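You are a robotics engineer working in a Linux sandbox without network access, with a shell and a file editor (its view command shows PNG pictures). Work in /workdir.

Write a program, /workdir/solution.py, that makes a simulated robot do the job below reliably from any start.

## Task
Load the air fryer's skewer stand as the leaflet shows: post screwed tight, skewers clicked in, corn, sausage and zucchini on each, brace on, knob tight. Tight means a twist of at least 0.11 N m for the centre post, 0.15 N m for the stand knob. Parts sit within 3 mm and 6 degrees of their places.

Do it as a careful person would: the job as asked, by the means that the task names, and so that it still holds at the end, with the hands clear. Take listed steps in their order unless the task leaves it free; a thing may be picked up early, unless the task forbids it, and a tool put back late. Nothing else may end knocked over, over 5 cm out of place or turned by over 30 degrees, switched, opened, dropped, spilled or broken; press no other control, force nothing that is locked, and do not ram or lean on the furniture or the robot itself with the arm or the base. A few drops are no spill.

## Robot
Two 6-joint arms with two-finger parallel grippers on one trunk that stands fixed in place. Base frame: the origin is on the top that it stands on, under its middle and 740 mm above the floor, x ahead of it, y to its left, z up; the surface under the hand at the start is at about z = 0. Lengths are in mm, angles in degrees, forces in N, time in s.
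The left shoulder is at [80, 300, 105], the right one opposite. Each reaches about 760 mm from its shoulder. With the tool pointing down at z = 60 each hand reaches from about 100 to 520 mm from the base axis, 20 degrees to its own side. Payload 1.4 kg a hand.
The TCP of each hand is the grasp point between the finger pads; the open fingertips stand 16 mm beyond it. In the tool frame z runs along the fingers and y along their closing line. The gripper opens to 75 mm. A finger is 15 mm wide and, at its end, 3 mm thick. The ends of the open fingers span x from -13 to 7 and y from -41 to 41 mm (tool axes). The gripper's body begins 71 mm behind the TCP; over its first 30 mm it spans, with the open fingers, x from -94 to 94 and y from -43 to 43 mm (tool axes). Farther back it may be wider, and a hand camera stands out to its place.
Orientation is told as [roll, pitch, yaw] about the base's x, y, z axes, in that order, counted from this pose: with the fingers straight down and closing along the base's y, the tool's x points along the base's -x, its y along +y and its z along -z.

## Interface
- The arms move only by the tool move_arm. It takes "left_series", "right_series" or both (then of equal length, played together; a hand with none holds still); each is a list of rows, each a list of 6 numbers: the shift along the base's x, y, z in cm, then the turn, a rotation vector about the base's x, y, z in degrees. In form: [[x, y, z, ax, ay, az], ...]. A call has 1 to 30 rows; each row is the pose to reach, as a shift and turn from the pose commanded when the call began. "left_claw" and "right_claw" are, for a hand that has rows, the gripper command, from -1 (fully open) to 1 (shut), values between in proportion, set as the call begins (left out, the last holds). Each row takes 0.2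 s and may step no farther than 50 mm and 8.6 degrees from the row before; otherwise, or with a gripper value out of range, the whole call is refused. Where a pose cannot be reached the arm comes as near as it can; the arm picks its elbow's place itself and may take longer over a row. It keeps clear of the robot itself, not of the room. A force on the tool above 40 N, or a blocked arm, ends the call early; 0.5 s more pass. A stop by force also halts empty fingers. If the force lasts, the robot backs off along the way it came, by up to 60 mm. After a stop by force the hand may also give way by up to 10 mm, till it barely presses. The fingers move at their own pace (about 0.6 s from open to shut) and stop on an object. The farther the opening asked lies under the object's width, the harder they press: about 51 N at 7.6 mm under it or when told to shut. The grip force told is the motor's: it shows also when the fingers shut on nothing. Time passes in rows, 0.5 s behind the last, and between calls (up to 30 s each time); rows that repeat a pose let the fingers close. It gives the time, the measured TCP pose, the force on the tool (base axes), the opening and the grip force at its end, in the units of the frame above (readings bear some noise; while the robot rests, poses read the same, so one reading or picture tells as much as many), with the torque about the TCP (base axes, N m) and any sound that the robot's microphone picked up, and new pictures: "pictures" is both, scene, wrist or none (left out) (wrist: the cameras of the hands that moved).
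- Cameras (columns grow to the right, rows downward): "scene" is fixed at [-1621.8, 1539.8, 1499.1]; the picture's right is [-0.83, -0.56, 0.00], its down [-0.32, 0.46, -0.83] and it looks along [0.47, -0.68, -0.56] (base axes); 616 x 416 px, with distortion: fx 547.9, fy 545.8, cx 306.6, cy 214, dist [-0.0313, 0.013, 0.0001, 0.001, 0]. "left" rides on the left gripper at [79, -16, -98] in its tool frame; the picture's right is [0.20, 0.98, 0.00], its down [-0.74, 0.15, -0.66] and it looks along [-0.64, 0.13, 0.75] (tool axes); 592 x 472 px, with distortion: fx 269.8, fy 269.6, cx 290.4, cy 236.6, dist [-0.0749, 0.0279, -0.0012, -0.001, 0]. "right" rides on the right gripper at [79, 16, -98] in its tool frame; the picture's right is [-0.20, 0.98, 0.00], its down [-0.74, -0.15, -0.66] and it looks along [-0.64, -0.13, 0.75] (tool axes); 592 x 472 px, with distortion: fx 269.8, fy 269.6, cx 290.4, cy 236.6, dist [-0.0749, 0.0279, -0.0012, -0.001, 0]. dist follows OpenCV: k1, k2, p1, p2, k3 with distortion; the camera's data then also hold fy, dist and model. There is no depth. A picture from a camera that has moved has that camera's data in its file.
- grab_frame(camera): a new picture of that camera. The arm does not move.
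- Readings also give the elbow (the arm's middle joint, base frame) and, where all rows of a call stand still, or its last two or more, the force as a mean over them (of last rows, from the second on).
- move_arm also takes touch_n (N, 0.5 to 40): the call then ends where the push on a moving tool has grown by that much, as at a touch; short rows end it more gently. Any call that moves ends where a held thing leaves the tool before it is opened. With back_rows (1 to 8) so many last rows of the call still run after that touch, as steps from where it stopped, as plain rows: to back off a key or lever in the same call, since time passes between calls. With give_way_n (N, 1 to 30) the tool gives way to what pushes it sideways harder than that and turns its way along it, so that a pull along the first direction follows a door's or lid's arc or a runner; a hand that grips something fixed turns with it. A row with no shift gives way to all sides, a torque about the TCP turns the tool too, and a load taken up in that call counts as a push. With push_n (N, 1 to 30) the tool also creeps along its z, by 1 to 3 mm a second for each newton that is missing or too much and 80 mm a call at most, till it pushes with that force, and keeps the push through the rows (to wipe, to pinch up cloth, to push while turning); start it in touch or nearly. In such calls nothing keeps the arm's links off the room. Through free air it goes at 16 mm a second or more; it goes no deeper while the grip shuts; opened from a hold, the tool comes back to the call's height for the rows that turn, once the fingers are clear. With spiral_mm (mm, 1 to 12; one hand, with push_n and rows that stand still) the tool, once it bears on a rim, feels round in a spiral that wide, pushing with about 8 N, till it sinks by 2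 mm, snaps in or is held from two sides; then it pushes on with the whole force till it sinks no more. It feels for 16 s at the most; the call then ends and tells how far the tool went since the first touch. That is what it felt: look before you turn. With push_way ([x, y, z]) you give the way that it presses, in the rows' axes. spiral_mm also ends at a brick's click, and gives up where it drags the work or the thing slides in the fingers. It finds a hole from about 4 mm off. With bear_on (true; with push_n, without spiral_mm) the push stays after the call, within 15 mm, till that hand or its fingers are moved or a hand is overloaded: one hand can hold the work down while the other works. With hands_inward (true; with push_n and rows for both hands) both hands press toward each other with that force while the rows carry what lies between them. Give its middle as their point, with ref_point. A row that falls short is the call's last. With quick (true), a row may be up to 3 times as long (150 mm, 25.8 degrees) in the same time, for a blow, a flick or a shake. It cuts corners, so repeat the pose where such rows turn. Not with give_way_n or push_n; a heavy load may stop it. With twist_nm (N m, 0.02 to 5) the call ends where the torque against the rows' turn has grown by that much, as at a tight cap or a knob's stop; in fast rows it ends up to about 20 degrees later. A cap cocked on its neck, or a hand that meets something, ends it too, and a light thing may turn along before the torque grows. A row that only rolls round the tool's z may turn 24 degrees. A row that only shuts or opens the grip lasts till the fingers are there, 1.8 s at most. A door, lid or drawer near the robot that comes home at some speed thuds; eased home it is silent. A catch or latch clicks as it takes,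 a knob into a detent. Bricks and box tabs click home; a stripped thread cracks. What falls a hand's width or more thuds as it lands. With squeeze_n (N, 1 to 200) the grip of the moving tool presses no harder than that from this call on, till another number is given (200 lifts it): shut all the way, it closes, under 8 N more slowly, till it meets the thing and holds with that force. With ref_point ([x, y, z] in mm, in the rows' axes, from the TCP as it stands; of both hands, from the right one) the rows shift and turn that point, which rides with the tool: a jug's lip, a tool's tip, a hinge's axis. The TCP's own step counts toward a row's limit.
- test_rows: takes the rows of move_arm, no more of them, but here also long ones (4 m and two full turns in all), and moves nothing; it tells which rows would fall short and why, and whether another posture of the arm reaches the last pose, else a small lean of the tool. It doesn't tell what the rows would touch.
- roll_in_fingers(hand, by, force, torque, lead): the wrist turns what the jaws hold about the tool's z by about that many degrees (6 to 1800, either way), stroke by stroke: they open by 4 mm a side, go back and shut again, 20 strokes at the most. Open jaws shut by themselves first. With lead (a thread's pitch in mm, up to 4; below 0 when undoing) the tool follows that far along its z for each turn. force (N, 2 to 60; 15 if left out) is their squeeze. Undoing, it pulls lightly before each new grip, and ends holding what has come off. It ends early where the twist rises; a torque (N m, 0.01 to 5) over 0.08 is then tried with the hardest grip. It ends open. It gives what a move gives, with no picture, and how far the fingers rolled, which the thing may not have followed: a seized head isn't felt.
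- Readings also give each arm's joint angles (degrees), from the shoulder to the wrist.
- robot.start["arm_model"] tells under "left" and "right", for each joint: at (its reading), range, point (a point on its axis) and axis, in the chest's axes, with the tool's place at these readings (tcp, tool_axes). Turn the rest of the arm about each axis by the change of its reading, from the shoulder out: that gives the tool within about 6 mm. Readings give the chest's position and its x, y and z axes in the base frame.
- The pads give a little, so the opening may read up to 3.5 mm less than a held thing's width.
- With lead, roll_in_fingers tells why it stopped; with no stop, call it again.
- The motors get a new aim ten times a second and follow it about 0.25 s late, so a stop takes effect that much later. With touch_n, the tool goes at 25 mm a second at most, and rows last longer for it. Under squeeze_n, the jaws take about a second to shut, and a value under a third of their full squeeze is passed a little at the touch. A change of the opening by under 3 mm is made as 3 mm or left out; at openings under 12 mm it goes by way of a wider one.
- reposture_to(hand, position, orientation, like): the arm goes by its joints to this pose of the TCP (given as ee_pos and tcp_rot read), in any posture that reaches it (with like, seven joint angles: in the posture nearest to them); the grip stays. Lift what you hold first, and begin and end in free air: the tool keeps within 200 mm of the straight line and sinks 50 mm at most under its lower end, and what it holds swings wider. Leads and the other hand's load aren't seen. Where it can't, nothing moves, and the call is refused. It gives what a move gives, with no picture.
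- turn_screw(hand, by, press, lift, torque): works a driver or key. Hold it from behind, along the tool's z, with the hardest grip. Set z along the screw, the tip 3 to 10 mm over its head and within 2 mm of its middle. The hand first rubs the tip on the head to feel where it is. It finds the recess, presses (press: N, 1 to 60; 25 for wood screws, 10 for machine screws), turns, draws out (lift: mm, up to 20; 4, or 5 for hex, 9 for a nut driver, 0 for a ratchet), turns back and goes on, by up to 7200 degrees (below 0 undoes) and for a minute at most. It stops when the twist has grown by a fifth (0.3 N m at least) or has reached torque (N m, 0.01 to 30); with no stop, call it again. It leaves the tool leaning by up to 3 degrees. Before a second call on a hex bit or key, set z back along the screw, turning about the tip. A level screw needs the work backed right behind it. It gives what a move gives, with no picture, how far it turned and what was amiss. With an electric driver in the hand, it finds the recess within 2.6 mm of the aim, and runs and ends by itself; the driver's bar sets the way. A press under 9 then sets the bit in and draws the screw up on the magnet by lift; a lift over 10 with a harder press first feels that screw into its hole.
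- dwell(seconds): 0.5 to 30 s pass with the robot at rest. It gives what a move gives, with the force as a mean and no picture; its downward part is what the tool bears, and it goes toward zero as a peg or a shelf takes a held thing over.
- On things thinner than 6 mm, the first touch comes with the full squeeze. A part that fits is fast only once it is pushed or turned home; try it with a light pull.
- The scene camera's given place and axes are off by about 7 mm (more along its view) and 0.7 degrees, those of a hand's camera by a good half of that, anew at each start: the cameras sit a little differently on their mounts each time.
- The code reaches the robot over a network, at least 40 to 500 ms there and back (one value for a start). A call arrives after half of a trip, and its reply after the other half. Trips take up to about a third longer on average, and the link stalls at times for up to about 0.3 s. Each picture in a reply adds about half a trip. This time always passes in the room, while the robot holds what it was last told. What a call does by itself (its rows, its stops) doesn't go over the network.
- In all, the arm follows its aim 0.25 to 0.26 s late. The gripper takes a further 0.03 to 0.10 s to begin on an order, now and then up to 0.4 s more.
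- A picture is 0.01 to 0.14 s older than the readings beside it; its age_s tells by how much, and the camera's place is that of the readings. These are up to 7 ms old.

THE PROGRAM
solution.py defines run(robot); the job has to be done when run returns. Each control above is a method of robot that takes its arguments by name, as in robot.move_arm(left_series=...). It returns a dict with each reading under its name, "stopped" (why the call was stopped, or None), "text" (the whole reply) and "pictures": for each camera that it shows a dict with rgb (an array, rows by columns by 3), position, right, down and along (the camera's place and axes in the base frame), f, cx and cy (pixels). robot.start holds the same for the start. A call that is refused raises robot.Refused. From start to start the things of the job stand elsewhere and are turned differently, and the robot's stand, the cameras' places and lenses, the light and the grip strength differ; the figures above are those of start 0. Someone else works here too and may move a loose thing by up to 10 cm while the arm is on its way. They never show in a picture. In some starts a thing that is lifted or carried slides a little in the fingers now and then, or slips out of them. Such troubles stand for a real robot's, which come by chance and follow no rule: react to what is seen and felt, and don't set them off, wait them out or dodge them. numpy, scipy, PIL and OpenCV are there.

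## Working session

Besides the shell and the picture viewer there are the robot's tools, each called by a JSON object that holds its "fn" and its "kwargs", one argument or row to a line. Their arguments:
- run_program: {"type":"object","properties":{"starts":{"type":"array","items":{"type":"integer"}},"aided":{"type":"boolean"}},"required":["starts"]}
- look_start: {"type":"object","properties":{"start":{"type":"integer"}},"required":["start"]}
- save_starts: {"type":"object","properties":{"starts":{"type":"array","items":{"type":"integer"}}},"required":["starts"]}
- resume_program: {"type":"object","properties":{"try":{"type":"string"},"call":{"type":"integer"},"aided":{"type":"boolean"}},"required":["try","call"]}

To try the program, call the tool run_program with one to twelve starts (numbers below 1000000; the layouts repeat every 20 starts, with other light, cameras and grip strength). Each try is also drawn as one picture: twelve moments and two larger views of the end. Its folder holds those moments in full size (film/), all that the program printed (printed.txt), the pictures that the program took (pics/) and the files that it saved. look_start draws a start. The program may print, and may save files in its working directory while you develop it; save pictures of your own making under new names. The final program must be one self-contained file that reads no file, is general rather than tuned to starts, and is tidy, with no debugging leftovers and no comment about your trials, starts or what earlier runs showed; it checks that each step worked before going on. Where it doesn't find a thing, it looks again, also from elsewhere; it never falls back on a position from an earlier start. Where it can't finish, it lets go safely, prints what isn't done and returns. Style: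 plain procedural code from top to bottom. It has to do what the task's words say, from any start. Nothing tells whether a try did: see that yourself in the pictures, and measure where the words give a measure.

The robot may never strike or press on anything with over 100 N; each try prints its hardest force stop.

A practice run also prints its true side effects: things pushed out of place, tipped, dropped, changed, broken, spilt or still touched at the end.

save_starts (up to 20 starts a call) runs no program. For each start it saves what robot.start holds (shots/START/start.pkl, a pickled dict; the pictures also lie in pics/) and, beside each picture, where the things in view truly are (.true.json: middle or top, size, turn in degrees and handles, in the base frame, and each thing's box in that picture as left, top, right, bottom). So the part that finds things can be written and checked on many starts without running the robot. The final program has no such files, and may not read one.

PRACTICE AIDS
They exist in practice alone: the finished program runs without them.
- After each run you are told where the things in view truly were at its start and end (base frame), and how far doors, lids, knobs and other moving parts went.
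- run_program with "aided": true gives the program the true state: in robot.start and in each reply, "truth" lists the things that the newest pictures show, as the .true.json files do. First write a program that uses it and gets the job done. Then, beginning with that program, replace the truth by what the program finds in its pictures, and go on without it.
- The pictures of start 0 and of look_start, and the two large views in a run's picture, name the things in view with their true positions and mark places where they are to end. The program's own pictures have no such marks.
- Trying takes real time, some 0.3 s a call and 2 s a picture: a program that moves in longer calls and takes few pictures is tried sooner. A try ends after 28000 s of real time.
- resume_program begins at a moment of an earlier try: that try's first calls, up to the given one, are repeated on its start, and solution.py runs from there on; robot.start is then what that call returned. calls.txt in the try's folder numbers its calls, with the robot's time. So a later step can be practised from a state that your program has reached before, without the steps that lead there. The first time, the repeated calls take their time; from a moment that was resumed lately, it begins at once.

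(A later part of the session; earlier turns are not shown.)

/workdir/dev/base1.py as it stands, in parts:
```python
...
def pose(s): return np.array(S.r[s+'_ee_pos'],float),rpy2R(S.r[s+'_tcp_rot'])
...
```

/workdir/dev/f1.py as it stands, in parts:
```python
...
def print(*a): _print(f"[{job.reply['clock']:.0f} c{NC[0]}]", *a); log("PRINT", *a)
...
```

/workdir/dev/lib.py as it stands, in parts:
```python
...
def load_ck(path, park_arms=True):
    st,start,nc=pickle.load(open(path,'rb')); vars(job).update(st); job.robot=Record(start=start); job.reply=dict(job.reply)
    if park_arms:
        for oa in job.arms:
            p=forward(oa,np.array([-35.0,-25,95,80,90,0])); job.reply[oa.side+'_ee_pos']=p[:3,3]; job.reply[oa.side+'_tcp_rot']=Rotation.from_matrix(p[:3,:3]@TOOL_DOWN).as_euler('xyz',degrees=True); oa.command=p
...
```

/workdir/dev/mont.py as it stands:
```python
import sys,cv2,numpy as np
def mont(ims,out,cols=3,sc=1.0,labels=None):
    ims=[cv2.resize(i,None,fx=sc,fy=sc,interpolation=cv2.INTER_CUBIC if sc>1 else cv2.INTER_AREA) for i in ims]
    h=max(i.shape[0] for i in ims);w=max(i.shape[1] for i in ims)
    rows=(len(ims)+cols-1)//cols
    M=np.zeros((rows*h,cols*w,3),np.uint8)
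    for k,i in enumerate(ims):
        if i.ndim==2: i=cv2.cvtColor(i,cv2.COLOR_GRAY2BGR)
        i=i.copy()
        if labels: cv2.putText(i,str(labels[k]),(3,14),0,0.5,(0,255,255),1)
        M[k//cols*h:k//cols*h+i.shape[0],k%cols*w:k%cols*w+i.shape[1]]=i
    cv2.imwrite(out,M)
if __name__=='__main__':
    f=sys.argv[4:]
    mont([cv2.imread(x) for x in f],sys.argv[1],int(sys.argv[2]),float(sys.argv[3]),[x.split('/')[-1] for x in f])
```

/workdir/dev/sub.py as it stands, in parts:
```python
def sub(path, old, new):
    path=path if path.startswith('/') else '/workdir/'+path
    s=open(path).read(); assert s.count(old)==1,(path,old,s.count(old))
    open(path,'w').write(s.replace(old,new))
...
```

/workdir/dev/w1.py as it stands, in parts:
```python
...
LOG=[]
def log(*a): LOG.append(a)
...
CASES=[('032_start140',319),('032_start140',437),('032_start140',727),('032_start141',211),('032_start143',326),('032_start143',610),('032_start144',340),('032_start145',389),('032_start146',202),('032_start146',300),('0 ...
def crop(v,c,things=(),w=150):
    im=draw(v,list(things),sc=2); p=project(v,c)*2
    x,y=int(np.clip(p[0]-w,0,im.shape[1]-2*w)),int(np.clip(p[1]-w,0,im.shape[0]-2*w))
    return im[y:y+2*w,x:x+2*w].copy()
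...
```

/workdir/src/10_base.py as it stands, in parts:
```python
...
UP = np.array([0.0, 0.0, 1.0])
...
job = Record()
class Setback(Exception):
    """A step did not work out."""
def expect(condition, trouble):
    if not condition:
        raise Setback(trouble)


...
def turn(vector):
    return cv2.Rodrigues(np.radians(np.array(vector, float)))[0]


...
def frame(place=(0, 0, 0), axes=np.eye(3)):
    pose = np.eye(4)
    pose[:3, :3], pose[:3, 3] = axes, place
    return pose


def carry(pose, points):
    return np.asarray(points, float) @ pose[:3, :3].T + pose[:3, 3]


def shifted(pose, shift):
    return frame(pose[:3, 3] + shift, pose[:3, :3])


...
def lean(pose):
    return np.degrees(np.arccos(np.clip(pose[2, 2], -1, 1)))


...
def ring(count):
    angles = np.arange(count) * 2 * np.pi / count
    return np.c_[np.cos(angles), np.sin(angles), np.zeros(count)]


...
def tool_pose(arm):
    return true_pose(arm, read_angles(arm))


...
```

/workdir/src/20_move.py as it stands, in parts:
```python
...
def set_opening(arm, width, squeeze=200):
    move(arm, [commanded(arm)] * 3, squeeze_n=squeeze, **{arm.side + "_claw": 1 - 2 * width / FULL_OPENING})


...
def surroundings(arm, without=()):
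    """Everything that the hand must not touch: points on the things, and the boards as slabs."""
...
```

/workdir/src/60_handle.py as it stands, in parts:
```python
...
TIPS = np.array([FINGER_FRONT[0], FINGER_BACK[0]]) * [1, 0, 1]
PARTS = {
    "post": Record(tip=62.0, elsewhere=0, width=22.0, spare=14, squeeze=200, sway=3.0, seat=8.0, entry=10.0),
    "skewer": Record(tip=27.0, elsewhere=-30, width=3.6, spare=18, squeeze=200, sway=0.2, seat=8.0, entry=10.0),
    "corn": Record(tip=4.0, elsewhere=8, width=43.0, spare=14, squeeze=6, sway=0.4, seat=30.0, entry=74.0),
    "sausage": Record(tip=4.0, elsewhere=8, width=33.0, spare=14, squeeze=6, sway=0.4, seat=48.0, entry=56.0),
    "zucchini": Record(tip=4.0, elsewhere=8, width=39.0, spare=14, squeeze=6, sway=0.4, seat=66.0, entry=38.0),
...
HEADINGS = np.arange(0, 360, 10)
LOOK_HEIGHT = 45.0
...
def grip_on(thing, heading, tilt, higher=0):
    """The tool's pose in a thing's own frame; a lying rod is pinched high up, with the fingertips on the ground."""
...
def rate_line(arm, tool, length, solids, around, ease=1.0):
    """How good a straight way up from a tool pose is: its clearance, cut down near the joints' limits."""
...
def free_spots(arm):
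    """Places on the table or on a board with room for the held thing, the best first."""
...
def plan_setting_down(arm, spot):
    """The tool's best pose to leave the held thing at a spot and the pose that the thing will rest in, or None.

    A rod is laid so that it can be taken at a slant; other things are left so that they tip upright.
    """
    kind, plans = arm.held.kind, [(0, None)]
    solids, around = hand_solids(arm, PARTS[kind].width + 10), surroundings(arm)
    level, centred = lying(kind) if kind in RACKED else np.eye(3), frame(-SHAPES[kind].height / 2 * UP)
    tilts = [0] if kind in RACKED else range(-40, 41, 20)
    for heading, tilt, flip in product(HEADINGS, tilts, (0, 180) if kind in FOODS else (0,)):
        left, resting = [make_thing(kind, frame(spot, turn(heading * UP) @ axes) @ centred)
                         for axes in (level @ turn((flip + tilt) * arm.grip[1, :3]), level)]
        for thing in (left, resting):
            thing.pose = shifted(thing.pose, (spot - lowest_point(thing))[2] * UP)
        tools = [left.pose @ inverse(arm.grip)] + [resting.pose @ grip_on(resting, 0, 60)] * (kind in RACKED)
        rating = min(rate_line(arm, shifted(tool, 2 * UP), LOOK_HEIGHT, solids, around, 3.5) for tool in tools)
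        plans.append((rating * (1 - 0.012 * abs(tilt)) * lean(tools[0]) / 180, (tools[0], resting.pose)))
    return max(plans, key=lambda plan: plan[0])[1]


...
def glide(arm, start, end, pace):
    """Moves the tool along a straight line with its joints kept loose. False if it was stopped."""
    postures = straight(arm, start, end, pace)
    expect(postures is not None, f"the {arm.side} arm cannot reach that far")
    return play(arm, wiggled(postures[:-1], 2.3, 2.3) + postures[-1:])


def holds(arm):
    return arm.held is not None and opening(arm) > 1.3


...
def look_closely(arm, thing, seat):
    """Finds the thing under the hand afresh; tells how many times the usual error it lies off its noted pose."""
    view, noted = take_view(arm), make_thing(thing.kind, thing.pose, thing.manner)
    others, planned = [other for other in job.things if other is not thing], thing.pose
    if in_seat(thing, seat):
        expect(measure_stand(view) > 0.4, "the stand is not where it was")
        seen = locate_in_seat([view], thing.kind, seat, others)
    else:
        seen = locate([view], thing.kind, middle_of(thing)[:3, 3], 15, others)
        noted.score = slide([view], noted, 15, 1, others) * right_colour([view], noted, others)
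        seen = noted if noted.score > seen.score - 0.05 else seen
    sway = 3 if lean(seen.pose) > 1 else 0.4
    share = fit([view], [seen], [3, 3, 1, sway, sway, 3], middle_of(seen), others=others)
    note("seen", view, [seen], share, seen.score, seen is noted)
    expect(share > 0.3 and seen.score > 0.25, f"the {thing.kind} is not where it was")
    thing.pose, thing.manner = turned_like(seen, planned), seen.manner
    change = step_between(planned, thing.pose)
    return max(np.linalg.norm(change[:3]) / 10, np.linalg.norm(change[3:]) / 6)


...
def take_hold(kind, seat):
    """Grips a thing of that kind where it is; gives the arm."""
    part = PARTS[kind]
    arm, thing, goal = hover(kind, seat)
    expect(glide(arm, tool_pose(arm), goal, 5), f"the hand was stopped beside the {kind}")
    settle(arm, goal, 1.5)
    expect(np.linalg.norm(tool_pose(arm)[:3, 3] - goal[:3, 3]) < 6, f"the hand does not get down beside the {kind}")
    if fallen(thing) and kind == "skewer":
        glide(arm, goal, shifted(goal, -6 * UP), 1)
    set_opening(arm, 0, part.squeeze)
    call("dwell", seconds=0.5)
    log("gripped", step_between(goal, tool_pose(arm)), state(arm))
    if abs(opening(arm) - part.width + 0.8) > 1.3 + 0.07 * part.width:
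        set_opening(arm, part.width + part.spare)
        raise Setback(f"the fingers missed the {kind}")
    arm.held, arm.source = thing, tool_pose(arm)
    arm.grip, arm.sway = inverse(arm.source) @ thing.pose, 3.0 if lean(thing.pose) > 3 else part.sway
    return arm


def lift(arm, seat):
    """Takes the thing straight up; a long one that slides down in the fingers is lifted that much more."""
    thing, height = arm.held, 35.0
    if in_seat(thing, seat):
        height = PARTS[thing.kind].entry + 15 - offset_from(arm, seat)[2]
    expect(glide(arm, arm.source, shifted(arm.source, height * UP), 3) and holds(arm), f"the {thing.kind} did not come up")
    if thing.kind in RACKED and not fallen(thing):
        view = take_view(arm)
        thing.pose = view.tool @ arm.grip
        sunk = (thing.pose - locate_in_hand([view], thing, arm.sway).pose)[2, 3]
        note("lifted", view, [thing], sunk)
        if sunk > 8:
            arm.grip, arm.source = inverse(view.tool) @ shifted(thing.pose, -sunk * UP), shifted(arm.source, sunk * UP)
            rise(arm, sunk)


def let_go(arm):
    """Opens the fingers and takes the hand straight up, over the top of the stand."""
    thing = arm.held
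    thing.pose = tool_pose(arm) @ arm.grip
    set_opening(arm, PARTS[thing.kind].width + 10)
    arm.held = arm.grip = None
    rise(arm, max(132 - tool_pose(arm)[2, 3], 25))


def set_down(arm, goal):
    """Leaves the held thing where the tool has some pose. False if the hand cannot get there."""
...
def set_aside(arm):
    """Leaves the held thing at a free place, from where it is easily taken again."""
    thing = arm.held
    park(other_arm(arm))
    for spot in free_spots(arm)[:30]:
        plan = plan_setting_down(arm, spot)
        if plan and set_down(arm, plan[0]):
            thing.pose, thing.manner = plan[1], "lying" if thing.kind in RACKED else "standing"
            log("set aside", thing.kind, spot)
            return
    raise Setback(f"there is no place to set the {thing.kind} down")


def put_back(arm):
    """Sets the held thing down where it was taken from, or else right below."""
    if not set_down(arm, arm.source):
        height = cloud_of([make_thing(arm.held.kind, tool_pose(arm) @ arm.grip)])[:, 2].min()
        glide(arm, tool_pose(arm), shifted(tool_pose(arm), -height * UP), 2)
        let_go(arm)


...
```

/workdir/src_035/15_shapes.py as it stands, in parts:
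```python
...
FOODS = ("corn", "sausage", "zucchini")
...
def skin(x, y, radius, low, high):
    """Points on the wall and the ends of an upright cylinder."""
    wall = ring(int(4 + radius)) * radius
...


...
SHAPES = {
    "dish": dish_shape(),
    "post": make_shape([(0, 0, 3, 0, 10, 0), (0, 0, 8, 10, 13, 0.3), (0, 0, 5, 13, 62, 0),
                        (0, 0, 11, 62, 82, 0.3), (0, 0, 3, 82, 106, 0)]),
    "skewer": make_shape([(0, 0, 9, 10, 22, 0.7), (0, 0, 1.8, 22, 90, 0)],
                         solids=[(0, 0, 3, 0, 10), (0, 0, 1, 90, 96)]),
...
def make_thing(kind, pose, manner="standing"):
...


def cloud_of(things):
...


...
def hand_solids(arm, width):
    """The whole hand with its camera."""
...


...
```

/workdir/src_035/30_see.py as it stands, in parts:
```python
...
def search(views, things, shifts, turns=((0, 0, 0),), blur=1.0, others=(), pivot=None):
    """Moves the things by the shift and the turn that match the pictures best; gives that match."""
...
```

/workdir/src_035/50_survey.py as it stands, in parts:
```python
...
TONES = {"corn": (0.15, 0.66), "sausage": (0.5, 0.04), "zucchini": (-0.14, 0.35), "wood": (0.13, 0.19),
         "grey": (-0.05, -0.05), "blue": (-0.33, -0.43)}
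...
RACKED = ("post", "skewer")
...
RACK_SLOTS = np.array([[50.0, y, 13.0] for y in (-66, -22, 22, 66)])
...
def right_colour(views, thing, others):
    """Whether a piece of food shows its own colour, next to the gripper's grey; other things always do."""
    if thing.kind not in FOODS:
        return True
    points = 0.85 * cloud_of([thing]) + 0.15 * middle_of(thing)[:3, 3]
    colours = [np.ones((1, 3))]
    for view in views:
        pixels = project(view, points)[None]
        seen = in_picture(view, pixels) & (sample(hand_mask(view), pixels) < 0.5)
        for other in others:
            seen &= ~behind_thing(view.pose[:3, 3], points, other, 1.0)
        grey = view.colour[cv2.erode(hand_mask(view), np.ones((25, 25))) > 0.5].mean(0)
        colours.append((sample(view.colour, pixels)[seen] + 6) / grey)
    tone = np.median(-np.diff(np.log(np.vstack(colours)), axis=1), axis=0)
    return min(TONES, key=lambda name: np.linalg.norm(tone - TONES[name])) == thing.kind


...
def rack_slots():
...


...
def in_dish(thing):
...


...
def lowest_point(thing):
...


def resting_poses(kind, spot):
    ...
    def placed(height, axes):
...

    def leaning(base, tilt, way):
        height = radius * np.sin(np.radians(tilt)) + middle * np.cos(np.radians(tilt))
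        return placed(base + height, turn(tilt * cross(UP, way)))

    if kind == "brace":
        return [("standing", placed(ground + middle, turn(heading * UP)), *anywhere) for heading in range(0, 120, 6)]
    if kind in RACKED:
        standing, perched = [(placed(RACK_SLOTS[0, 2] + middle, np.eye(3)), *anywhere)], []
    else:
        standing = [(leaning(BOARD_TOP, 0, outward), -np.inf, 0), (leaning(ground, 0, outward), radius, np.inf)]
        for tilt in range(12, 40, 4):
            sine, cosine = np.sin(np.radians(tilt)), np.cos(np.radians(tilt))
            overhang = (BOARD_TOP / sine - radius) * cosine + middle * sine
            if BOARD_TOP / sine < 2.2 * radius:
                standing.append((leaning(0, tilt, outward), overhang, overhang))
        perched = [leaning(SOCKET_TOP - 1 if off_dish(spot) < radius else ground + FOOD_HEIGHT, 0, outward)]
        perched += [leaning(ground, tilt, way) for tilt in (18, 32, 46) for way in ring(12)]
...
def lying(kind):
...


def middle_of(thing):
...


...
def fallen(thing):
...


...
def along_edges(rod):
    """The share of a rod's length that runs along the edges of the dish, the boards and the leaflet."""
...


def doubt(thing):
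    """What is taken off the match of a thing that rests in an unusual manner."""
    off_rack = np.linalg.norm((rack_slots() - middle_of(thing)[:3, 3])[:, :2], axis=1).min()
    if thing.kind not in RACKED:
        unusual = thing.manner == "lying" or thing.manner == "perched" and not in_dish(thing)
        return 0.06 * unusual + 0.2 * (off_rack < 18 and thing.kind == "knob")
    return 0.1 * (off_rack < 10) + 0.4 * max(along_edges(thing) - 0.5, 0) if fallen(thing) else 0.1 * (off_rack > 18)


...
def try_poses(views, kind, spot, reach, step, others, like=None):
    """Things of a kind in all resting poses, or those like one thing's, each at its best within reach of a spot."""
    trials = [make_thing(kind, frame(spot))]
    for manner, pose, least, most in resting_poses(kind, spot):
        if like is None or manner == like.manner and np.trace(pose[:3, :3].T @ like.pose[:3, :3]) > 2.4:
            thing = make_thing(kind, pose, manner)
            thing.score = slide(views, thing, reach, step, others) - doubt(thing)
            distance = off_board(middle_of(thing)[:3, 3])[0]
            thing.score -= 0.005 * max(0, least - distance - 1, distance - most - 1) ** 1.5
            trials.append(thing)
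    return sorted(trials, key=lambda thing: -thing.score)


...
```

```bash
cd /workdir && cat > dev/y2.py <<'E'
exec(open('/workdir/dev/lib.py').read())
for f in sys.argv[1:]:
    load_ck(f,False);arm=[a for a in job.arms if a.held][0]
    S=free_spots(arm);t0=time.time()
    print(f,len(S),'grip',arm.grip[:3,3].round(),'tilt',round(180-lean(arm.grip)),arm.grip[:3,:3].round(2).tolist())
    ok=[(k,s[:2].tolist()) for k,s in enumerate(S) if plan_setting_down(arm,s)]
    print(' ok',ok,time.time()-t0)
    print(' first',[s[:2].astype(int).tolist() for s in S[:30]])
    kind=arm.held.kind;solids, around = hand_solids(arm, PARTS[kind].width + 10), surroundings(arm)
    level, centred = lying(kind), frame(-SHAPES[kind].height / 2 * UP)
    for spot in S[:30:10]:
        A=[];B=[]
        for h in HEADINGS:
            t=make_thing(kind,frame(spot,turn(h*UP)@level)@centred);t.pose=shifted(t.pose,(spot-lowest_point(t))[2]*UP)
            for L,tool in ((A,t.pose@inverse(arm.grip)),(B,t.pose@grip_on(t,0,60))): L.append(max(-9,rate_line(arm,shifted(tool,2*UP),LOOK_HEIGHT,solids,around,3.5)))
        print(spot,'\n  held',np.round(A).astype(int),'\n  next',np.round(B).astype(int),'\n tool z',(t.pose@inverse(arm.grip))[:3,:].round(2).tolist())
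E
python3 dev/y2.py runs/035_start181/ck_0673_mount_skewer.pkl $(ls runs/035_start185/ck_07*mount_skewer.pkl | head -1) $(ls runs/035_start187/ck_08*mount_skewer.pkl | head -1)
```

```text
runs/035_start181/ck_0673_mount_skewer.pkl 34 grip [68. -1.  5.] tilt 90 [[0.01, 0.01, -1.0], [0.0, 1.0, 0.01], [1.0, -0.0, 0.01]]
 ok [] 3.425332546234131
 first [[370, 420], [370, 440], [350, 460], [170, 460], [370, 460], [330, 480], [190, 480], [350, 480], [170, 480], [370, 480], [310, 480], [210, 480], [350, 440], [370, 400], [170, 440], [330, 460], [190, 460], [290, 480], [230, 480], [350, 420], [270, 480], [250, 480], [170, 420], [350, 400], [310, 460], [210, 460], [330, 440], [170, 400], [190, 440], [290, 460]]
[370. 420.   0.] 
  held [-9 -9 -9 -9 -9 -9 -9 -9 -9 -9 -9 -9 -9 -9 -9 -9 -9 -9 -9 -9 -9 -9 -9 -9 -9 -9 -9 -9 -9 -9 -9 -9 -9 -9 -9 -9] 
  next [-9 -9 -9 -9 -9 -9 -9 -9 -9 -9  8 14 14 14 14 14 -9 -9 -9 -9 -9 -9 -9 -9 -9 -6 -6 -9  4  6 -1 -9 -9 -9 -9 -9] 
 tool z [[-0.98, 0.18, -0.1, 390.71], [0.18, 0.98, 0.01, 416.94], [0.1, -0.0, -1.0, 9.63]]
[310. 480.   0.] 
  held [-9 -9 -9 -9 -9 -9 -9 -9 -9 -9 -9 -9 -9 -9 -9 -9 -9 -9 -9 -9 -9 -9 -9 -9 -9 -9 -9 -9 -9 -9 -9 -9 -9 -9 -9 -9] 
  next [-9 -9 -9 -9 -9 -9 -9 -9 -9 -9 -9  7 14 14 14 14 14 14 -9 -9 -9 -9 -9 -9 -9 -9  3  1  1  5  6  9  8 -9 -9 -9] 
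 tool z [[-0.98, 0.18, -0.1, 330.71], [0.18, 0.98, 0.01, 476.94], [0.1, -0.0, -1.0, 9.63]]
[270. 480.   0.] 
  held [-9 -9 -9 -9 -9 -9 -9 -9 -9 -9 -9 -9 -9 -9 -9 -9 -9 -9 -9 -9 -9 -9 -9 -9 -9 -9 -9 -9 -9 -9 -9 -9 -9 -9 -9 -9] 
  next [-9 -9 -9 -9 -9 -9 -9 -9 -9 -9 -9  7 15 14 14 14 14 14 14 -9 -9 -9 -9 -9 -9 -9  1  1  2  1  3  7 12  7 -9 -9] 
 tool z [[-0.98, 0.18, -0.1, 290.71], [0.18, 0.98, 0.01, 476.94], [0.1, -0.0, -1.0, 9.63]]
runs/035_start185/ck_0720_mount_skewer.pkl 6 grip [ 46.   1. -36.] tilt 130 [[0.65, -0.0, -0.76], [0.0, 1.0, -0.0], [0.76, 0.0, 0.65]]
 ok [] 0.7414777278900146
 first [[170, 200], [170, 220], [170, 180], [170, -20], [170, 480], [170, 0]]
[170. 200.   0.] 
  held [-9 -9 -9 -9 -9 -9 -9 -9 -9 -9 -9 -9 -9 -9 -9 -9 -9 -9 -9 -9 -9 -9 -9 -9 -9 -9 -9 -9 -9 -9 -9  0 -9 -9 -9 -9] 
  next [ 2  4  5  6  7  6  5  5  5  5 -5 -9 -9 -9 -9 -9 -9 -9  5 14 14  0 -9 -9 -6  3 13  2  3  2 -9 -9 -9 -9  1  2] 
 tool z [[-0.81, 0.17, 0.55, 180.3], [0.14, 0.99, -0.1, 197.58], [-0.56, 0.0, -0.83, 7.53]]
runs/035_start187/ck_0814_mount_skewer.pkl 72 grip [ 51.   0. -30.] tilt 125 [[0.58, -0.0, -0.82], [-0.0, 1.0, -0.01], [0.82, 0.01, 0.58]]
 ok [] 6.940282821655273
 first [[330, 420], [350, 420], [170, 100], [290, 440], [170, 420], [370, 420], [310, 440], [210, 440], [330, 440], [190, 440], [350, 440], [230, 440], [270, 460], [250, 460], [290, 460], [170, 440], [370, 440], [230, 460], [310, 460], [210, 460], [330, 460], [270, 440], [190, 460], [350, 460], [190, 420], [170, 460], [370, 460], [270, 480], [250, 480], [290, 480]]
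[330. 420.   0.] 
  held [-9 -9 -9 -9 -9 -9 -9 -9 -9 -9 -9 -9 -9 -9 -9 -9 -9 -9 -9 -9 -9 -9 -9 -9 -9 -9 -9 -9 -9 -9 -9 -9 -9 -9 -9 -9] 
  next [-9 -9 -9 -9 -9 -9 -9 -9 -9 -9 11 14 14 14 14 14 14 -9 -9 -9 -9 -9 -9 -9 -9 -5 -5 -9 -5 -5 -5 -9 -9 -9 -9 -9] 
 tool z [[-0.86, 0.17, 0.48, 341.28], [0.15, 0.99, -0.08, 417.97], [-0.49, 0.01, -0.87, 10.03]]
[350. 440.   0.] 
  held [-9 -9 -9 -9 -9 -9 -9 -9 -9 -9 -9 -9 -9 -9 -9 -9 -9 -9 -9 -9 -9 -9 -9 -9 -9 -9 -9 -9 -9 -9 -9 -9 -9 -9 -9 -9] 
  next [-9 -9 -9 -9 -9 -9 -9 -9 -9 -9  3 14 14 14 14 14 14 -9 -9 -9 -9 -9 -9 -9 -9  1 -9 -6 -5 -5 -9  6 -9 -9 -9 -9] 
 tool z [[-0.86, 0.17, 0.48, 361.28], [0.15, 0.99, -0.08, 437.97], [-0.49, 0.01, -0.87, 10.03]]
[330. 460.   0.] 
  held [-9 -9 -9 -9 -9 -9 -9 -9 -9 -9 -9 -9 -9 -9 -9 -9 -9 -9 -9 -9 -9 -9 -9 -9 -9 -9 -9 -9 -9 -9 -9 -9 -9 -9 -9 -9] 
  next [-9 -9 -9 -9 -9 -9 -9 -9 -9 -9 -9 12 14 14 14 14 14 -9 -9 -9 -9 -9 -9 -9 -9 -9  1  0  3  2 -3  3 -9 -9 -9 -9] 
 tool z [[-0.86, 0.17, 0.48, 341.28], [0.15, 0.99, -0.08, 457.97], [-0.49, 0.01, -0.87, 10.03]]
```

```bash
cd /workdir && python3 - <<'E'
exec(open('dev/sub.py').read())
sub('src/60_handle.py','''        tools = [left.pose @ inverse(arm.grip)] + [resting.pose @ grip_on(resting, 0, 60)] * (kind in RACKED)
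''','''        tool = left.pose @ inverse(arm.grip)
        tools = [shifted(tool, max(spot[2] + 1 - carry(tool, TIPS)[:, 2].min(), 0) * UP)]
        tools += [resting.pose @ grip_on(resting, 0, 60)] * (kind in RACKED)
''')
E
python3 dev/y2.py runs/035_start181/ck_0673_mount_skewer.pkl $(ls runs/035_start185/ck_07*mount_skewer.pkl | head -1) $(ls runs/035_start187/ck_08*mount_skewer.pkl | head -1) | grep -E "^runs| ok" | cut -c1-250; cat dev/v5.py dev/w4.py; for r in "184 195 208" "187 190 204" "187 440 453" "185 228 236" "185 305 316"; do set -- $r; echo "== $r"; awk -v a=$2 -v b=$3 '{c=$2; gsub(/[c\]]/,"",c); if (c+0>=a && c+0<=b) print}' runs/035_start$1/log.txt | grep -E "post" | cut -c1-150; done
```

```text
runs/035_start181/ck_0673_mount_skewer.pkl 34 grip [68. -1.  5.] tilt 90 [[0.01, 0.01, -1.0], [0.0, 1.0, 0.01], [1.0, -0.0, 0.01]]
 ok [(0, [370.0, 420.0]), (1, [370.0, 440.0]), (2, [350.0, 460.0]), (3, [170.0, 460.0]), (4, [370.0, 460.0]), (5, [330.0, 480.0]), (6, [190.0, 480.0]), (7, [350.0, 480.0]), (8, [170.0, 480.0]), (9, [370.0, 480.0]), (10, [310.0, 480.0]), (11, [210.0, 
runs/035_start185/ck_0720_mount_skewer.pkl 6 grip [ 46.   1. -36.] tilt 130 [[0.65, -0.0, -0.76], [0.0, 1.0, -0.0], [0.76, 0.0, 0.65]]
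 ok [(0, [170.0, 200.0]), (1, [170.0, 220.0]), (2, [170.0, 180.0]), (4, [170.0, 480.0])] 0.7273435592651367
runs/035_start187/ck_0814_mount_skewer.pkl 72 grip [ 51.   0. -30.] tilt 125 [[0.58, -0.0, -0.82], [-0.0, 1.0, -0.01], [0.82, 0.01, 0.58]]
 ok [(0, [330.0, 420.0]), (1, [350.0, 420.0]), (2, [170.0, 100.0]), (3, [290.0, 440.0]), (4, [170.0, 420.0]), (5, [370.0, 420.0]), (6, [310.0, 440.0]), (7, [210.0, 440.0]), (8, [330.0, 440.0]), (9, [190.0, 440.0]), (10, [350.0, 440.0]), (11, [230.0, 
exec(open('/workdir/dev/lib.py').read())
LOG=[]
def log(*a): LOG.append(a)
job.attempt=0
def survey_at(run,call,verbose=False,plan=True):
    V=load(run); V=[v for v in V if v.rec['call']<=call]
    S=[]
    for v in V[::-1]:
        if not any(t[0]=='unseen' for t in v.rec['things']) or len(S)>=14: break
        S.insert(0,v)
    scene(S[-1]); job.left.held=job.right.held=None
    job.things=[t for t in job.things if t.kind!='unseen']
    job.plinths = [grid(40, 100, 0, step=20) + arm.points[0] * [1, 1, 0] for arm in job.arms]
    job.fixed = np.vstack([skin(0, 0, 60, 0, 400)] + [skin(*arm.points[0][:2], 45, 0, 130) for arm in job.arms])[::7]
    LOG.clear(); t0=time.time(); read_table(S)
    L=[]
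    for v in S:
        for t in v.rec['truth'] or []:
            if t['name'] in KIND and not any(o['name']==t['name'] and np.linalg.norm(np.array(o['centre'])-t['centre'])<10 for o in L): L.append(t)
    d=[t for t in L if t['name']=='drip dish'][0]; dish=job.dish.pose
    C=frame([0,0,0],turn([0,0,(heading_of(dish)-d['yaw']-90+60)%120-60]));C[:2,3]=dish[:2,3]-(C[:3,:3]@d['centre'])[:2]
    print(run,call,'t',round(time.time()-t0))
    for t in L:
        k=KIND[t['name']]
        if k not in COUNTS: continue
        c=carry(C,t['centre']); cen=lambda o: carry(o.pose,[0,0,SHAPES[o.kind].height/2])
        cand=[o for o in job.things if o.kind==k]
        o=min(cand,key=lambda o:np.linalg.norm(cen(o)-c)) if cand else None
        odd=t["foot_top_z"][0]>20 and not (o and o.mounted) or off_dish(c)<25 and not (o and o.mounted and np.linalg.norm(cen(o)-c)<16) or 40<t['tilt']<140
        if o is None or np.linalg.norm(cen(o)-c)>24: print('   MISS',k,c.round(),'tilt',t['tilt']); continue
        if odd or verbose:
            print('  ',k,'score',round(float(o.score),2),'at',c.round(),'err',(cen(o)-c).round(1),'lean',round(lean(o.pose)),'/',t['tilt'],end=' ')
            if plan and odd and not o.mounted:
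                seats=[frame(p+PARTS[k].seat*UP) for p in (SPOKES if COUNTS[k]==3 else [np.zeros(3)])]
                seat=[s for s in seats if not any(m.mounted and m.kind==k and np.linalg.norm((m.pose-dish@s)[:3,3])<10 for m in job.things)][0]
                for a in job.arms:
                    job.reply=dict(job.reply); oa=other_arm(a); p=forward(oa,np.array([-35.0,-25,95,80,90,0]))
                    job.reply[oa.side+'_ee_pos']=p[:3,3]; job.reply[oa.side+'_tcp_rot']=Rotation.from_matrix(p[:3,:3]@TOOL_DOWN).as_euler('xyz',degrees=True)
                    for s in (seat,None):
                        P=plan_grips(a,o,s); b=max(P,key=lambda p:p[0]) if P else None
                        print('|',a.side[0],'stage' if s is None else 'direct',len(P),(round(float(b[0]),1),round(180-lean(b[2]))) if b else '',end=' ')
            print()
    return S
if __name__=='__main__':
    for a in sys.argv[1:]:
        r,c=a.split(':'); survey_at(r,int(c))
exec(open('/workdir/dev/w1.py').read().split("if __name__")[0])
def last_seen(run,call):
    cks=[f for f in sorted(glob.glob(f'/workdir/runs/{run}/ck_*recover*')) if int(os.path.basename(f)[3:7])<=call]
    st=pickle.load(open(cks[-1],'rb'))[0]
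    return [t for t in st['things'] if not t.mounted and t.kind in COUNTS]
sel=[int(a) for a in sys.argv[1:]] or range(len(CASES))
for k in sel:
    r,c=CASES[k]
    S,T=survey_views(r,c); job.last_seen=last_seen(r,c); LOG.clear(); t0=time.time()
    read_table(S); out=[]
    for t in T:
        if t.kind in RACKED and t.tilt>20:
            cen=lambda o: carry(o.pose,[0,0,SHAPES[o.kind].height/2])
            cand=known(t.kind); o=min(cand,key=lambda o:np.linalg.norm(cen(o)-t.centre)) if cand else None
            if o is None or np.linalg.norm(cen(o)-t.centre)>20: out.append(f'MISS {t.kind} {t.centre.round()} have {[(middle_of(o)[:3,3].round(),round(float(o.score),2)) for o in cand]}')
            else: out.append(f'{t.kind} {o.score:.2f} err {(cen(o)-t.centre).round()} lean {lean(o.pose):.0f}/{t.tilt}')
            rej=sorted([a for a in LOG if a[0]=='found' and a[1]==t.kind and not any(np.linalg.norm(a[3]-middle_of(o)[:3,3])<16 for o in known(a[1]))],key=lambda a:-a[2])[:2]
            out.append('rej '+str([(float(a[2]),a[3].round(),a[4]) for a in rej]).replace('array',''))
    print(k,r[-3:],c,round(time.time()-t0),*out,flush=True)
== 184 195 208
[470 c208] found post 0.2 [357.72 140.24  19.91] 94
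[470 c208] found post 0.14 [357.79 139.11  21.  ] 87
[470 c208] found post 0.18 [ 295.41 -370.85   23.  ] 101
[470 c208] found post 0.14 [ 358.55 -182.46   23.  ] 101
[470 c208] found post 0.15 [ 413.15 -352.89   21.  ] 87
[470 c208] found post 0.18 [ 357.38 -327.38   21.  ] 87
[470 c208] found post 0.15 [ 364.87 -156.92   21.  ] 87
[470 c208] found post 0.16 [ 356.9  -373.01   31.  ] 73
[470 c208] found post 0.13 [ 323.26 -156.74   11.  ] 87
[470 c208] found post 0.14 [358.46 140.65  31.  ] 73
[470 c208] found post 0.11 [ 214.88 -283.98   21.  ] 73
[470 c208] found post 0.2 [ 347.66 -158.79   12.94] 88
[470 c208] found post 0.15 [ 391.42 -370.77   23.  ] 101
[470 c208] found post 0.13 [ 356.65 -372.97   21.  ] 87
[470 c208] found post 0.14 [ 217.25 -243.95   23.  ] 101
[470 c208] found post 0.14 [ 419.7  -301.55   31.  ] 73
[470 c208]   TRUE post [348. 194.  25.] dish frame [ 27. 197.  25.] z [2.0, 49.0] tilt 99 yaw -161.0
[470 c208] CHECKPOINT 0208_mount_post call 208
[470 c208] PRINT post: no post is to be seen
[470 c208] CHECKPOINT 0208_recover_post call 208
== 187 190 204
[421 c204] found post 0.2 [362.77 159.87  30.85] 78
[421 c204] found post 0.2 [362.77 160.19  31.17] 77
[421 c204] found post 0.15 [ 423.45 -218.41   21.  ] 87
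[421 c204] found post 0.18 [ 363.95 -189.84   23.  ] 101
[421 c204] found post 0.17 [ 275.32 -236.4    21.  ] 87
[421 c204] found post 0.18 [ 386.45 -211.87   23.  ] 101
[421 c204] found post 0.09 [ 299.45 -197.11   21.  ] 87
[421 c204] found post 0.19 [ 372.92 -160.75   31.  ] 73
[421 c204] found post 0.17 [ 301.82 -181.13   23.  ] 101
[421 c204] found post 0.1 [ 347.78 -382.74   21.  ] 73
[421 c204] found post 0.17 [ 234.83 -233.9    23.  ] 101
[421 c204] found post 0.15 [ 352.85 -160.01   23.  ] 101
[421 c204] found post 0.13 [ 310.84 -164.86   31.  ] 73
[421 c204] found post 0.2 [ 319.72 -374.37   21.  ] 87
[421 c204] found post 0.05 [ 416.   -133.49   11.  ] 87
[421 c204] found post 0.17 [ 210.12 -287.24   13.  ] 101
[421 c204]   TRUE post [389. 159.  66.] dish frame [ 38. 179.  66.] z [12.0, 120.0] tilt 21 yaw -89.0
[421 c204] CHECKPOINT 0204_mount_post call 204
[421 c204] PRINT post: no post is to be seen
[421 c204] CHECKPOINT 0204_recover_post call 204
== 187 440 453
[992 c449] plan left post False 6 -6.6 tilt 125 of 3
[1002 c453] seen post 0.35 0.24 0.0 [ 319.05 -269.43    9.63] lean 73.2 h 102.7 | true [389. 160.  66.] z 12.0 tilt 21 yaw -89.0
[1002 c453] PRINT post: the post is not where it was
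[1002 c453] PRINT GAVE UP the post could not be mounted
== 185 228 236
[512 c230] set aside post [170. 200.   0.]
[512 c230] CHECKPOINT 0230_mount_post call 230
[516 c233] plan left post True 6 6.7 tilt 60 of 3
[519 c235] seen post 0.55 0.21 1.0 [163.13 257.13   6.4 ] lean 86.8 h -91.8 | true [158. 200.  11.] z -7.0 tilt 88 yaw 178.0
[519 c235] PRINT post: the post is not where it was
[519 c235] CHECKPOINT 0235_recover_post call 235
== 185 305 316
[661 c310] found post 0.11 [360.07 244.3   85.  ] 0
[661 c310] found post 0.34 [159.28 182.45  11.  ] 87
[661 c310] found post 0.21 [  82.38 -626.91   21.  ] 73
[661 c310] found post 0.11 [ 299.1  -165.37   21.  ] 87
[661 c310] found post 0.34 [158.71 182.38  11.  ] 87
[661 c310] found post 0.1 [ 385.23 -147.57   21.  ] 87
[661 c310] found post 0.17 [ 282.05 -124.75   23.  ] 101
[661 c310] found post 0.15 [ 420.87 -132.86   21.  ] 87
[661 c310] found post 0.16 [390.69 -45.76  21.  ] 87
[661 c310] found post 0.19 [ 298.18 -110.08   23.  ] 101
[661 c310] found post 0.14 [ 258.36 -128.57   21.  ] 87
[661 c310] found post 0.13 [285.45 -56.5   31.  ] 73
[661 c310] found post 0.18 [ 229.16 -176.72   31.  ] 73
[661 c310] found post 0.26 [168.19 231.23  31.8 ] 75
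[661 c310] found post 0.22 [422.15 -84.39  21.  ] 87
[661 c310] found post 0.17 [337.54 -55.39  21.  ] 87
[661 c310]   SURVEY post 0.34 [165.04 254.12   7.23] lean 87 | true [158. 201.  11.] z -7.0 tilt 88 yaw 178.0
[661 c310]   TRUE post [158. 201.  11.] dish frame [-141.  128.   11.] z [-7.0, 28.0] tilt 88 yaw 178.0
[661 c310] CHECKPOINT 0310_mount_post call 310
[705 c314] plan left post True 6 8.5 tilt 60 of 3
[708 c316] seen post 0.7 0.23 1.0 [160.31 257.21  10.46] lean 87.4 h -93.3 | true [158. 201.  11.] z -7.0 tilt 88 yaw 178.0
[708 c316] PRINT post: the post is not where it was
[708 c316] CHECKPOINT 0316_recover_post call 316
```

```bash
cd /workdir && dev/L 035_start186 360 390 200 | grep -v TRUE; dev/L 035_start186 395 560 200 | grep -E "TRUE|PRINT|inspect"; dev/L 035_start187 675 703 200; ls runs/035_start186/s03[6-8]*.jpg runs/035_start187/s06[8-9]*.jpg; python3 dev/mont.py /tmp/m.png 4 0.6 $(ls runs/035_start186/s03[6-8]*seen*.jpg runs/035_start187/s06[8-9]*seen*.jpg runs/035_start186/s08[12]*seen*.jpg runs/035_start185/s023*seen*.jpg runs/035_start185/s031*seen*.jpg); grep -h " seen " runs/0{29,31,33,35}_start*/log.txt | awk '{p=$5*$6; if (p<0.14) print $4,$5,$6,p}' | sort -k4 -n | paste -sd'|'
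```

```text
[849 c367] plan right skewer True 6 8.2 tilt 60 of 3
[856 c370] seen skewer 0.36 0.33 1.0 [ 226.55 -223.96 1.18] lean 63.7 h 21.5 | true [328. 96. 61.] z 13.0 tilt 0 yaw -90.0
[870 c378] plan right skewer True 6 7.9 tilt 60 of 3
[873 c380] seen skewer 0.33 0.3 1.0 [ 221.16 -224.52 1.93] lean 63.8 h 21.5 | true [328. 96. 61.] z 13.0 tilt 0 yaw -90.0
[884 c386] gripped [-0.34 0.68 4.22 0.37 -0.16 0.29] F [1.5, 0.5, 0.6] w 0.0 g 40.4
[886 c387] PRINT skewer: the fingers missed the skewer
[923 c402] inspect skewer 0.36 0.01 -5.74 [ 301.67 -117.7 2.11] lean 0.3 h -1.3 | true [328. 96. 61.] z 13.0 tilt 0 yaw -90.0
[1028 c459] TRUE skewer [328. 96. 61.] dish frame [ 72. 216. 60.] z [13.0, 109.0] tilt 0 yaw -90.0
[1028 c459] TRUE skewer [331. 168. 63.] dish frame [ 74. 288. 62.] z [14.0, 111.0] tilt 22 yaw -88.0
[1028 c459] TRUE skewer [329. 140. 61.] dish frame [ 72. 260. 60.] z [13.0, 109.0] tilt 0 yaw -90.0
[1095 c476] PRINT skewer: no hand can get to the skewer
[1119 c488] inspect skewer 0.32 0.07 -6.06 [ 302.87 -118.4 1.74] lean 0.2 h -1.2 
[1237 c553] TRUE skewer [328. 140. 61.] dish frame [ 72. 260. 60.] z [13.0, 109.0] tilt 0 yaw -90.0
[1237 c553] TRUE skewer [327. 96. 61.] dish frame [ 72. 216. 60.] z [13.0, 109.0] tilt 0 yaw -90.0
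[1237 c553] TRUE skewer [331. 168. 63.] dish frame [ 74. 288. 62.] z [14.0, 111.0] tilt 22 yaw -88.0
[1510 c681] plan right skewer True 6 2.4 tilt 60 of 3
[1514 c683] seen skewer 0.41 0.38 1.0 [ 306.78 -122.95 21.67] lean 86.7 h 131.8 | true [380. -19. 56.] z 8.0 tilt 0 yaw -74.0
[1538 c693] plan right skewer True 6 7.3 tilt 65 of 3
[1541 c695] seen skewer 0.36 0.37 1.0 [ 309.59 -124.7 21.13] lean 86.9 h 131.8 | true [380. -19. 56.] z 8.0 tilt 0 yaw -74.0
[1553 c701] gripped [-1.89 0.04 4.34 0.31 -0.24 0.13] F [-0.5, 0.4, -0.4] w 6.0 g 49.9
[1554 c702] PRINT skewer: the fingers missed the skewer
runs/035_start186/s0370_seen.jpg
runs/035_start186/s0380_seen.jpg
runs/035_start187/s0683_seen.jpg
runs/035_start187/s0695_seen.jpg
corn 0.25 0.0 0|sausage 0.23 0.0 0|sausage 0.37 0.0 0|skewer: the skewer 0|zucchini 0.18 0.0 0|corn 0.34 0.23 0.0782|post 0.35 0.24 0.084|brace 0.35 0.26 0.091|brace 0.38 0.25 0.095|corn 0.43 0.23 0.0989|skewer 0.33 0.3 0.099|knob 0.34 0.31 0.1054|corn 0.38 0.28 0.1064|corn 0.41 0.26 0.1066|corn 0.46 0.24 0.1104|post 0.55 0.21 0.1155|brace 0.44 0.27 0.1188|skewer 0.36 0.33 0.1188|corn 0.48 0.25 0.12|corn 0.46 0.27 0.1242|skewer 0.36 0.37 0.1332|corn 0.45 0.3 0.135|post 0.45 0.3 0.135
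```

View /tmp/m.png

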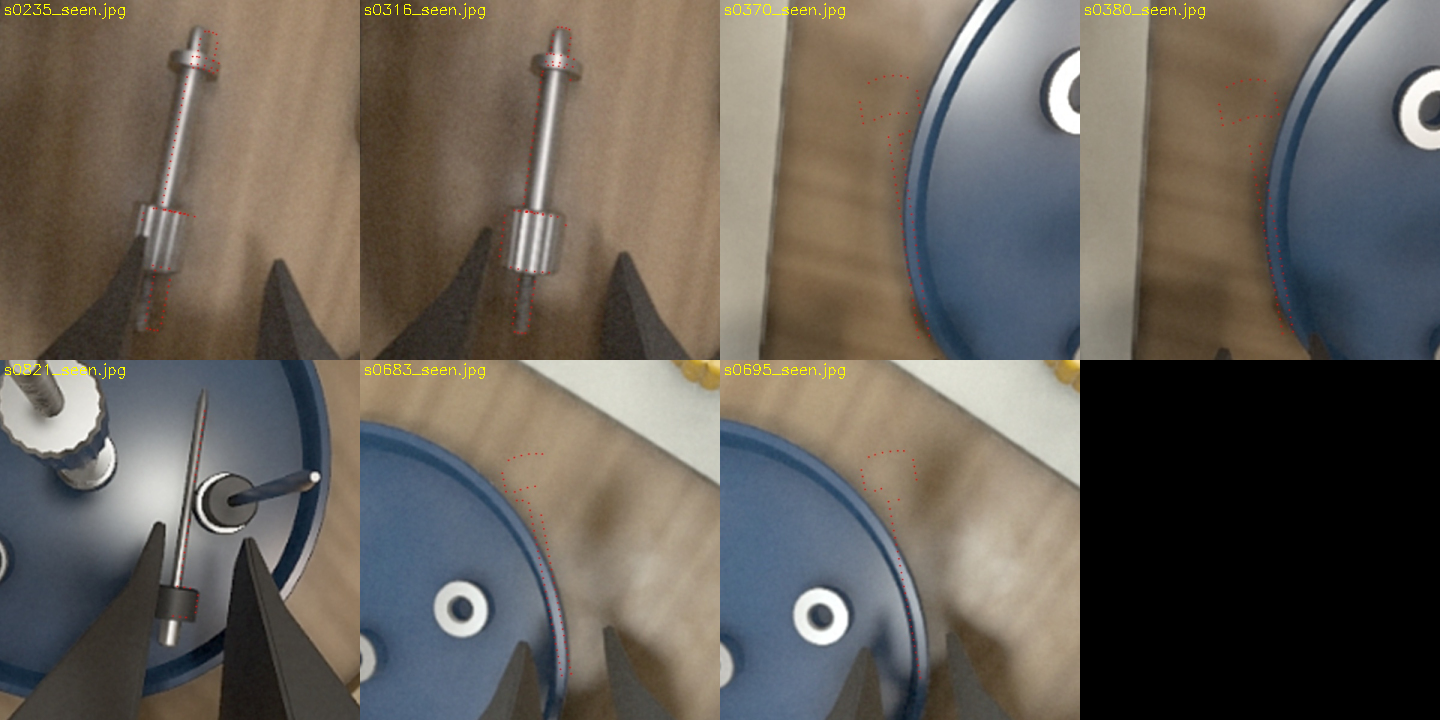

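```bash
cd /workdir && python3 - <<'E'
exec(open('dev/sub.py').read())
S='src/50_survey.py';H='src/60_handle.py'
sub(S,'''    """Whether a piece of food shows its own colour, next to the gripper's grey; other things always do."""
    if thing.kind not in FOODS:
        return True
    points = 0.85 * cloud_of([thing]) + 0.15 * middle_of(thing)[:3, 3]
''','''    """Whether a piece of food or a fallen rod's thick part has its own colour, next to the gripper's grey."""
    if thing.kind not in FOODS and not fallen(thing):
        return True
    x, y, radius, low, high, _ = max(SHAPES[thing.kind].drums, key=lambda drum: drum[2])
    points = carry(thing.pose, skin(x, y, 0.85 * radius, low + 1.4, high - 1.4))
''')
sub(S,'''    tone = np.median(-np.diff(np.log(np.vstack(colours)), axis=1), axis=0)
    return min(TONES, key=lambda name: np.linalg.norm(tone - TONES[name])) == thing.kind
''','''    colours = np.log(np.vstack(colours))
    tone = np.median(-np.diff(colours, axis=1), axis=0)
    name = min(TONES, key=lambda name: np.linalg.norm(tone - TONES[name]))
    log("tone", thing.kind, name, tone, round(np.median(colours), 2)) if fallen(thing) else None
    return name == thing.kind or name == "grey" and (thing.kind == "post" or thing.kind == "skewer" and np.median(colours) < 0.7)
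''')
sub(S,'''        standing, perched = [(placed(RACK_SLOTS[0, 2] + middle, np.eye(3)), *anywhere)], []
''','''        foot = [*spot[:2], RACK_SLOTS[0, 2]]
        standing = [(frame(foot), *anywhere)]
        perched = [frame(foot, turn(tilt * way)) for tilt in (11, 22) for way in ring(tilt // 2 + 3)]
''')
sub(S,'''    off_rack = np.linalg.norm((rack_slots() - middle_of(thing)[:3, 3])[:, :2], axis=1).min()
    if thing.kind not in RACKED:
        unusual = thing.manner == "lying" or thing.manner == "perched" and not in_dish(thing)
        return 0.06 * unusual + 0.2 * (off_rack < 18 and thing.kind == "knob")
    return 0.1 * (off_rack < 10) + 0.4 * max(along_edges(thing) - 0.5, 0) if fallen(thing) else 0.1 * (off_rack > 18)
''','''    place = (middle_of(thing) if fallen(thing) else thing.pose)[:3, 3]
    off_rack = np.linalg.norm((rack_slots() - place)[:, :2], axis=1).min()
    if fallen(thing):
        return 0.1 * (off_rack < 10) + 0.4 * max(along_edges(thing) - 0.5, 0)
    unusual = thing.manner == "lying" or thing.manner == "perched" and not in_dish(thing)
    misplaced = off_rack > 18 if thing.kind in RACKED else off_rack < 18 and thing.kind == "knob"
    return 0.06 * unusual + 0.15 * misplaced
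''')
sub(S,'''            thing = make_thing(kind, pose, manner)
''','''            thing = make_thing(kind, pose, manner)
            if like:
                thing.pose = shifted(pose, (spot - middle_of(thing)[:3, 3]) * [1, 1, 0])
''')
sub(H,'expect(share > 0.3 and seen.score > 0.25,','expect(share > 0.3 and share * seen.score > 0.08,')
sub(H,'''    thing.pose = tool_pose(arm) @ arm.grip
    set_opening(arm, PARTS[thing.kind].width + 10)
''','''    thing.pose = tool_pose(arm) @ arm.grip
    if not holds(arm):
        thing.pose = frame(thing.pose[:3, 3] * [1, 1, 0])
    set_opening(arm, PARTS[thing.kind].width + 10)
''')
sub(H,'''    arm.held, arm.source = thing, tool_pose(arm)
    arm.grip, arm.sway = inverse(arm.source) @ thing.pose, 3.0 if lean(thing.pose) > 3 else part.sway
''','''    arm.held, arm.source, arm.grip = thing, thing.pose, inverse(tool_pose(arm)) @ thing.pose
    arm.sway = 3.0 if lean(thing.pose) > 3 else part.sway
''')
sub(H,'''    thing, height = arm.held, 35.0
''','''    thing, here, height = arm.held, tool_pose(arm), 35.0
''')
sub(H,'''expect(glide(arm, arm.source, shifted(arm.source, height * UP), 3) and''','''expect(glide(arm, here, shifted(here, height * UP), 3) and''')
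sub(H,'''            arm.grip, arm.source = inverse(view.tool) @ shifted(thing.pose, -sunk * UP), shifted(arm.source, sunk * UP)
''','''            arm.grip = inverse(view.tool) @ shifted(thing.pose, -sunk * UP)
''')
sub(H,'''    """Leaves the held thing at a free place, from where it is easily taken again."""''','''    """Leaves the held thing at a free place from where it is easily taken again, or else puts it back."""''')
sub(H,'''    raise Setback(f"there is no place to set the {thing.kind} down")
''','''    put_back(arm)
''')
sub(H,'''    if not set_down(arm, arm.source):''','''    if not set_down(arm, arm.source @ inverse(arm.grip)):''')
E
sed -n 1,40p dev/w1.py
```

```text
exec(open('/workdir/dev/lib.py').read())
LOG=[]
def log(*a): LOG.append(a)
job.attempt=0
def survey_views(run,call):
    V=load(run); V=[v for v in V if v.rec['call']<=call]; S=[]
    for v in V[::-1]:
        if not any(t[0]=='unseen' for t in v.rec['things']) or len(S)>=14: break
        S.insert(0,v)
    scene(S[-1]); job.left.held=job.right.held=None
    job.things=[t for t in job.things if t.kind!='unseen']
    job.plinths = [grid(40, 100, 0, step=20) + arm.points[0] * [1, 1, 0] for arm in job.arms]
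    job.fixed = np.vstack([skin(0, 0, 60, 0, 400)] + [skin(*arm.points[0][:2], 45, 0, 130) for arm in job.arms])[::7]
    L=[]
    for v in S:
        for t in v.rec['truth'] or []:
            if t['name'] in KIND and not any(o['name']==t['name'] and np.linalg.norm(np.array(o['centre'])-t['centre'])<10 for o in L): L.append(t)
    d=[t for t in L if t['name']=='drip dish'][0]; dish=job.dish.pose
    C=frame([0,0,0],turn([0,0,(heading_of(dish)-d['yaw']-90+60)%120-60]));C[:2,3]=dish[:2,3]-(C[:3,:3]@d['centre'])[:2]
    return S,[Record(kind=KIND[t['name']],centre=carry(C,t['centre']),tilt=t['tilt'],raw=t) for t in L]
CASES=[('032_start140',319),('032_start140',437),('032_start140',727),('032_start141',211),('032_start143',326),('032_start143',610),('032_start144',340),('032_start145',389),('032_start146',202),('032_start146',300),('032_start146',547),('032_start146',764),('032_start147',315)]
def crop(v,c,things=(),w=150):
    im=draw(v,list(things),sc=2); p=project(v,c)*2
    x,y=int(np.clip(p[0]-w,0,im.shape[1]-2*w)),int(np.clip(p[1]-w,0,im.shape[0]-2*w))
    return im[y:y+2*w,x:x+2*w].copy()
if __name__=='__main__':
    tiles=[]
    for r,c in CASES:
        S,T=survey_views(r,c)
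        t=[t for t in T if t.kind in RACKED and t.tilt>20][0]
        for v in best_views(S,t.centre,2)[::-1][:1]:
            im=crop(v,t.centre); cv2.putText(im,f'{r[-3:]}:{c} {t.kind} {t.tilt}',(5,18),0,.55,(0,255,255),1); tiles.append(im)
    while len(tiles)%5: tiles.append(tiles[0]*0)
    cv2.imwrite('/tmp/m.png',np.vstack([np.hstack(tiles[k:k+5]) for k in range(0,len(tiles),5)]))
```

```bash
cd /workdir && python3 - <<'E'
import glob,re
C=[]
for f in sorted(glob.glob('runs/035_start*/log.txt')):
    seen=set()
    for l in open(f):
        m=re.search(r'c(\d+)\]\s+TRUE (\w+) \[([^\]]*)\].* tilt (\d+)',l)
        if m and int(m.group(4))>8:
            key=(m.group(2),tuple(round(float(x)/15) for x in m.group(3).split()))
            if key not in seen: seen.add(key);C.append((f.split('/')[1],int(m.group(1)),m.group(2),m.group(3),m.group(4)))
for c in C: print(c)
s=open('dev/w1.py').read()
s=s.replace("def crop(","CASES+="+repr(list(dict.fromkeys(c[:2] for c in C)))+"\ndef crop(",1)
open('dev/w1.py','w').write(s)
s=open('dev/w4.py').read().replace('t.tilt>20','t.tilt>8').replace("    print(k,r[-3:]","    out+=['FALSE '+o.kind+str(middle_of(o)[:3,3].round())+f'{o.score:.2f}' for o in job.things if o.kind in RACKED and not o.mounted and not any(t.kind==o.kind and np.linalg.norm(carry(o.pose,[0,0,SHAPES[o.kind].height/2])-t.centre)<20 for t in T)]\n    out.append('tones '+str([(a[2],round(float(a[4]),1)) for a in LOG if a[0]=='tone'][:0]))\n    print(k,r[-3:]").replace("    out.append('tones '+str([(a[2],round(float(a[4]),1)) for a in LOG if a[0]=='tone'][:0]))\n","")
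open('dev/w4.py','w').write(s)
E
python3 -c "
exec(open('/workdir/dev/w1.py').read().split('if __name__')[0]);print(len(CASES))"
```

```text
('035_start180', 209, 'post', '266. 228.  21.', '88')
('035_start180', 576, 'skewer', '274. 242.  16.', '96')
('035_start181', 209, 'post', '384. 163.  17.', '103')
('035_start181', 501, 'skewer', '324. 148.  30.', '72')
('035_start181', 648, 'skewer', '389. 295.  12.', '104')
('035_start182', 209, 'post', '439.  77.  14.', '97')
('035_start182', 445, 'skewer', '329.  26.   6.', '96')
('035_start182', 612, 'skewer', '326. 184.  16.', '96')
('035_start184', 208, 'post', '348. 194.  25.', '99')
('035_start185', 205, 'post', '393. 144.  16.', '101')
('035_start185', 310, 'post', '158. 201.  11.', '88')
('035_start185', 684, 'skewer', '444. 286.  22.', '85')
('035_start186', 360, 'skewer', '331. 168.  63.', '22')
('035_start186', 809, 'skewer', '239. -79.  12.', '96')
('035_start187', 204, 'post', '389. 159.  66.', '21')
('035_start187', 673, 'skewer', '476. 243.  17.', '77')
29
```

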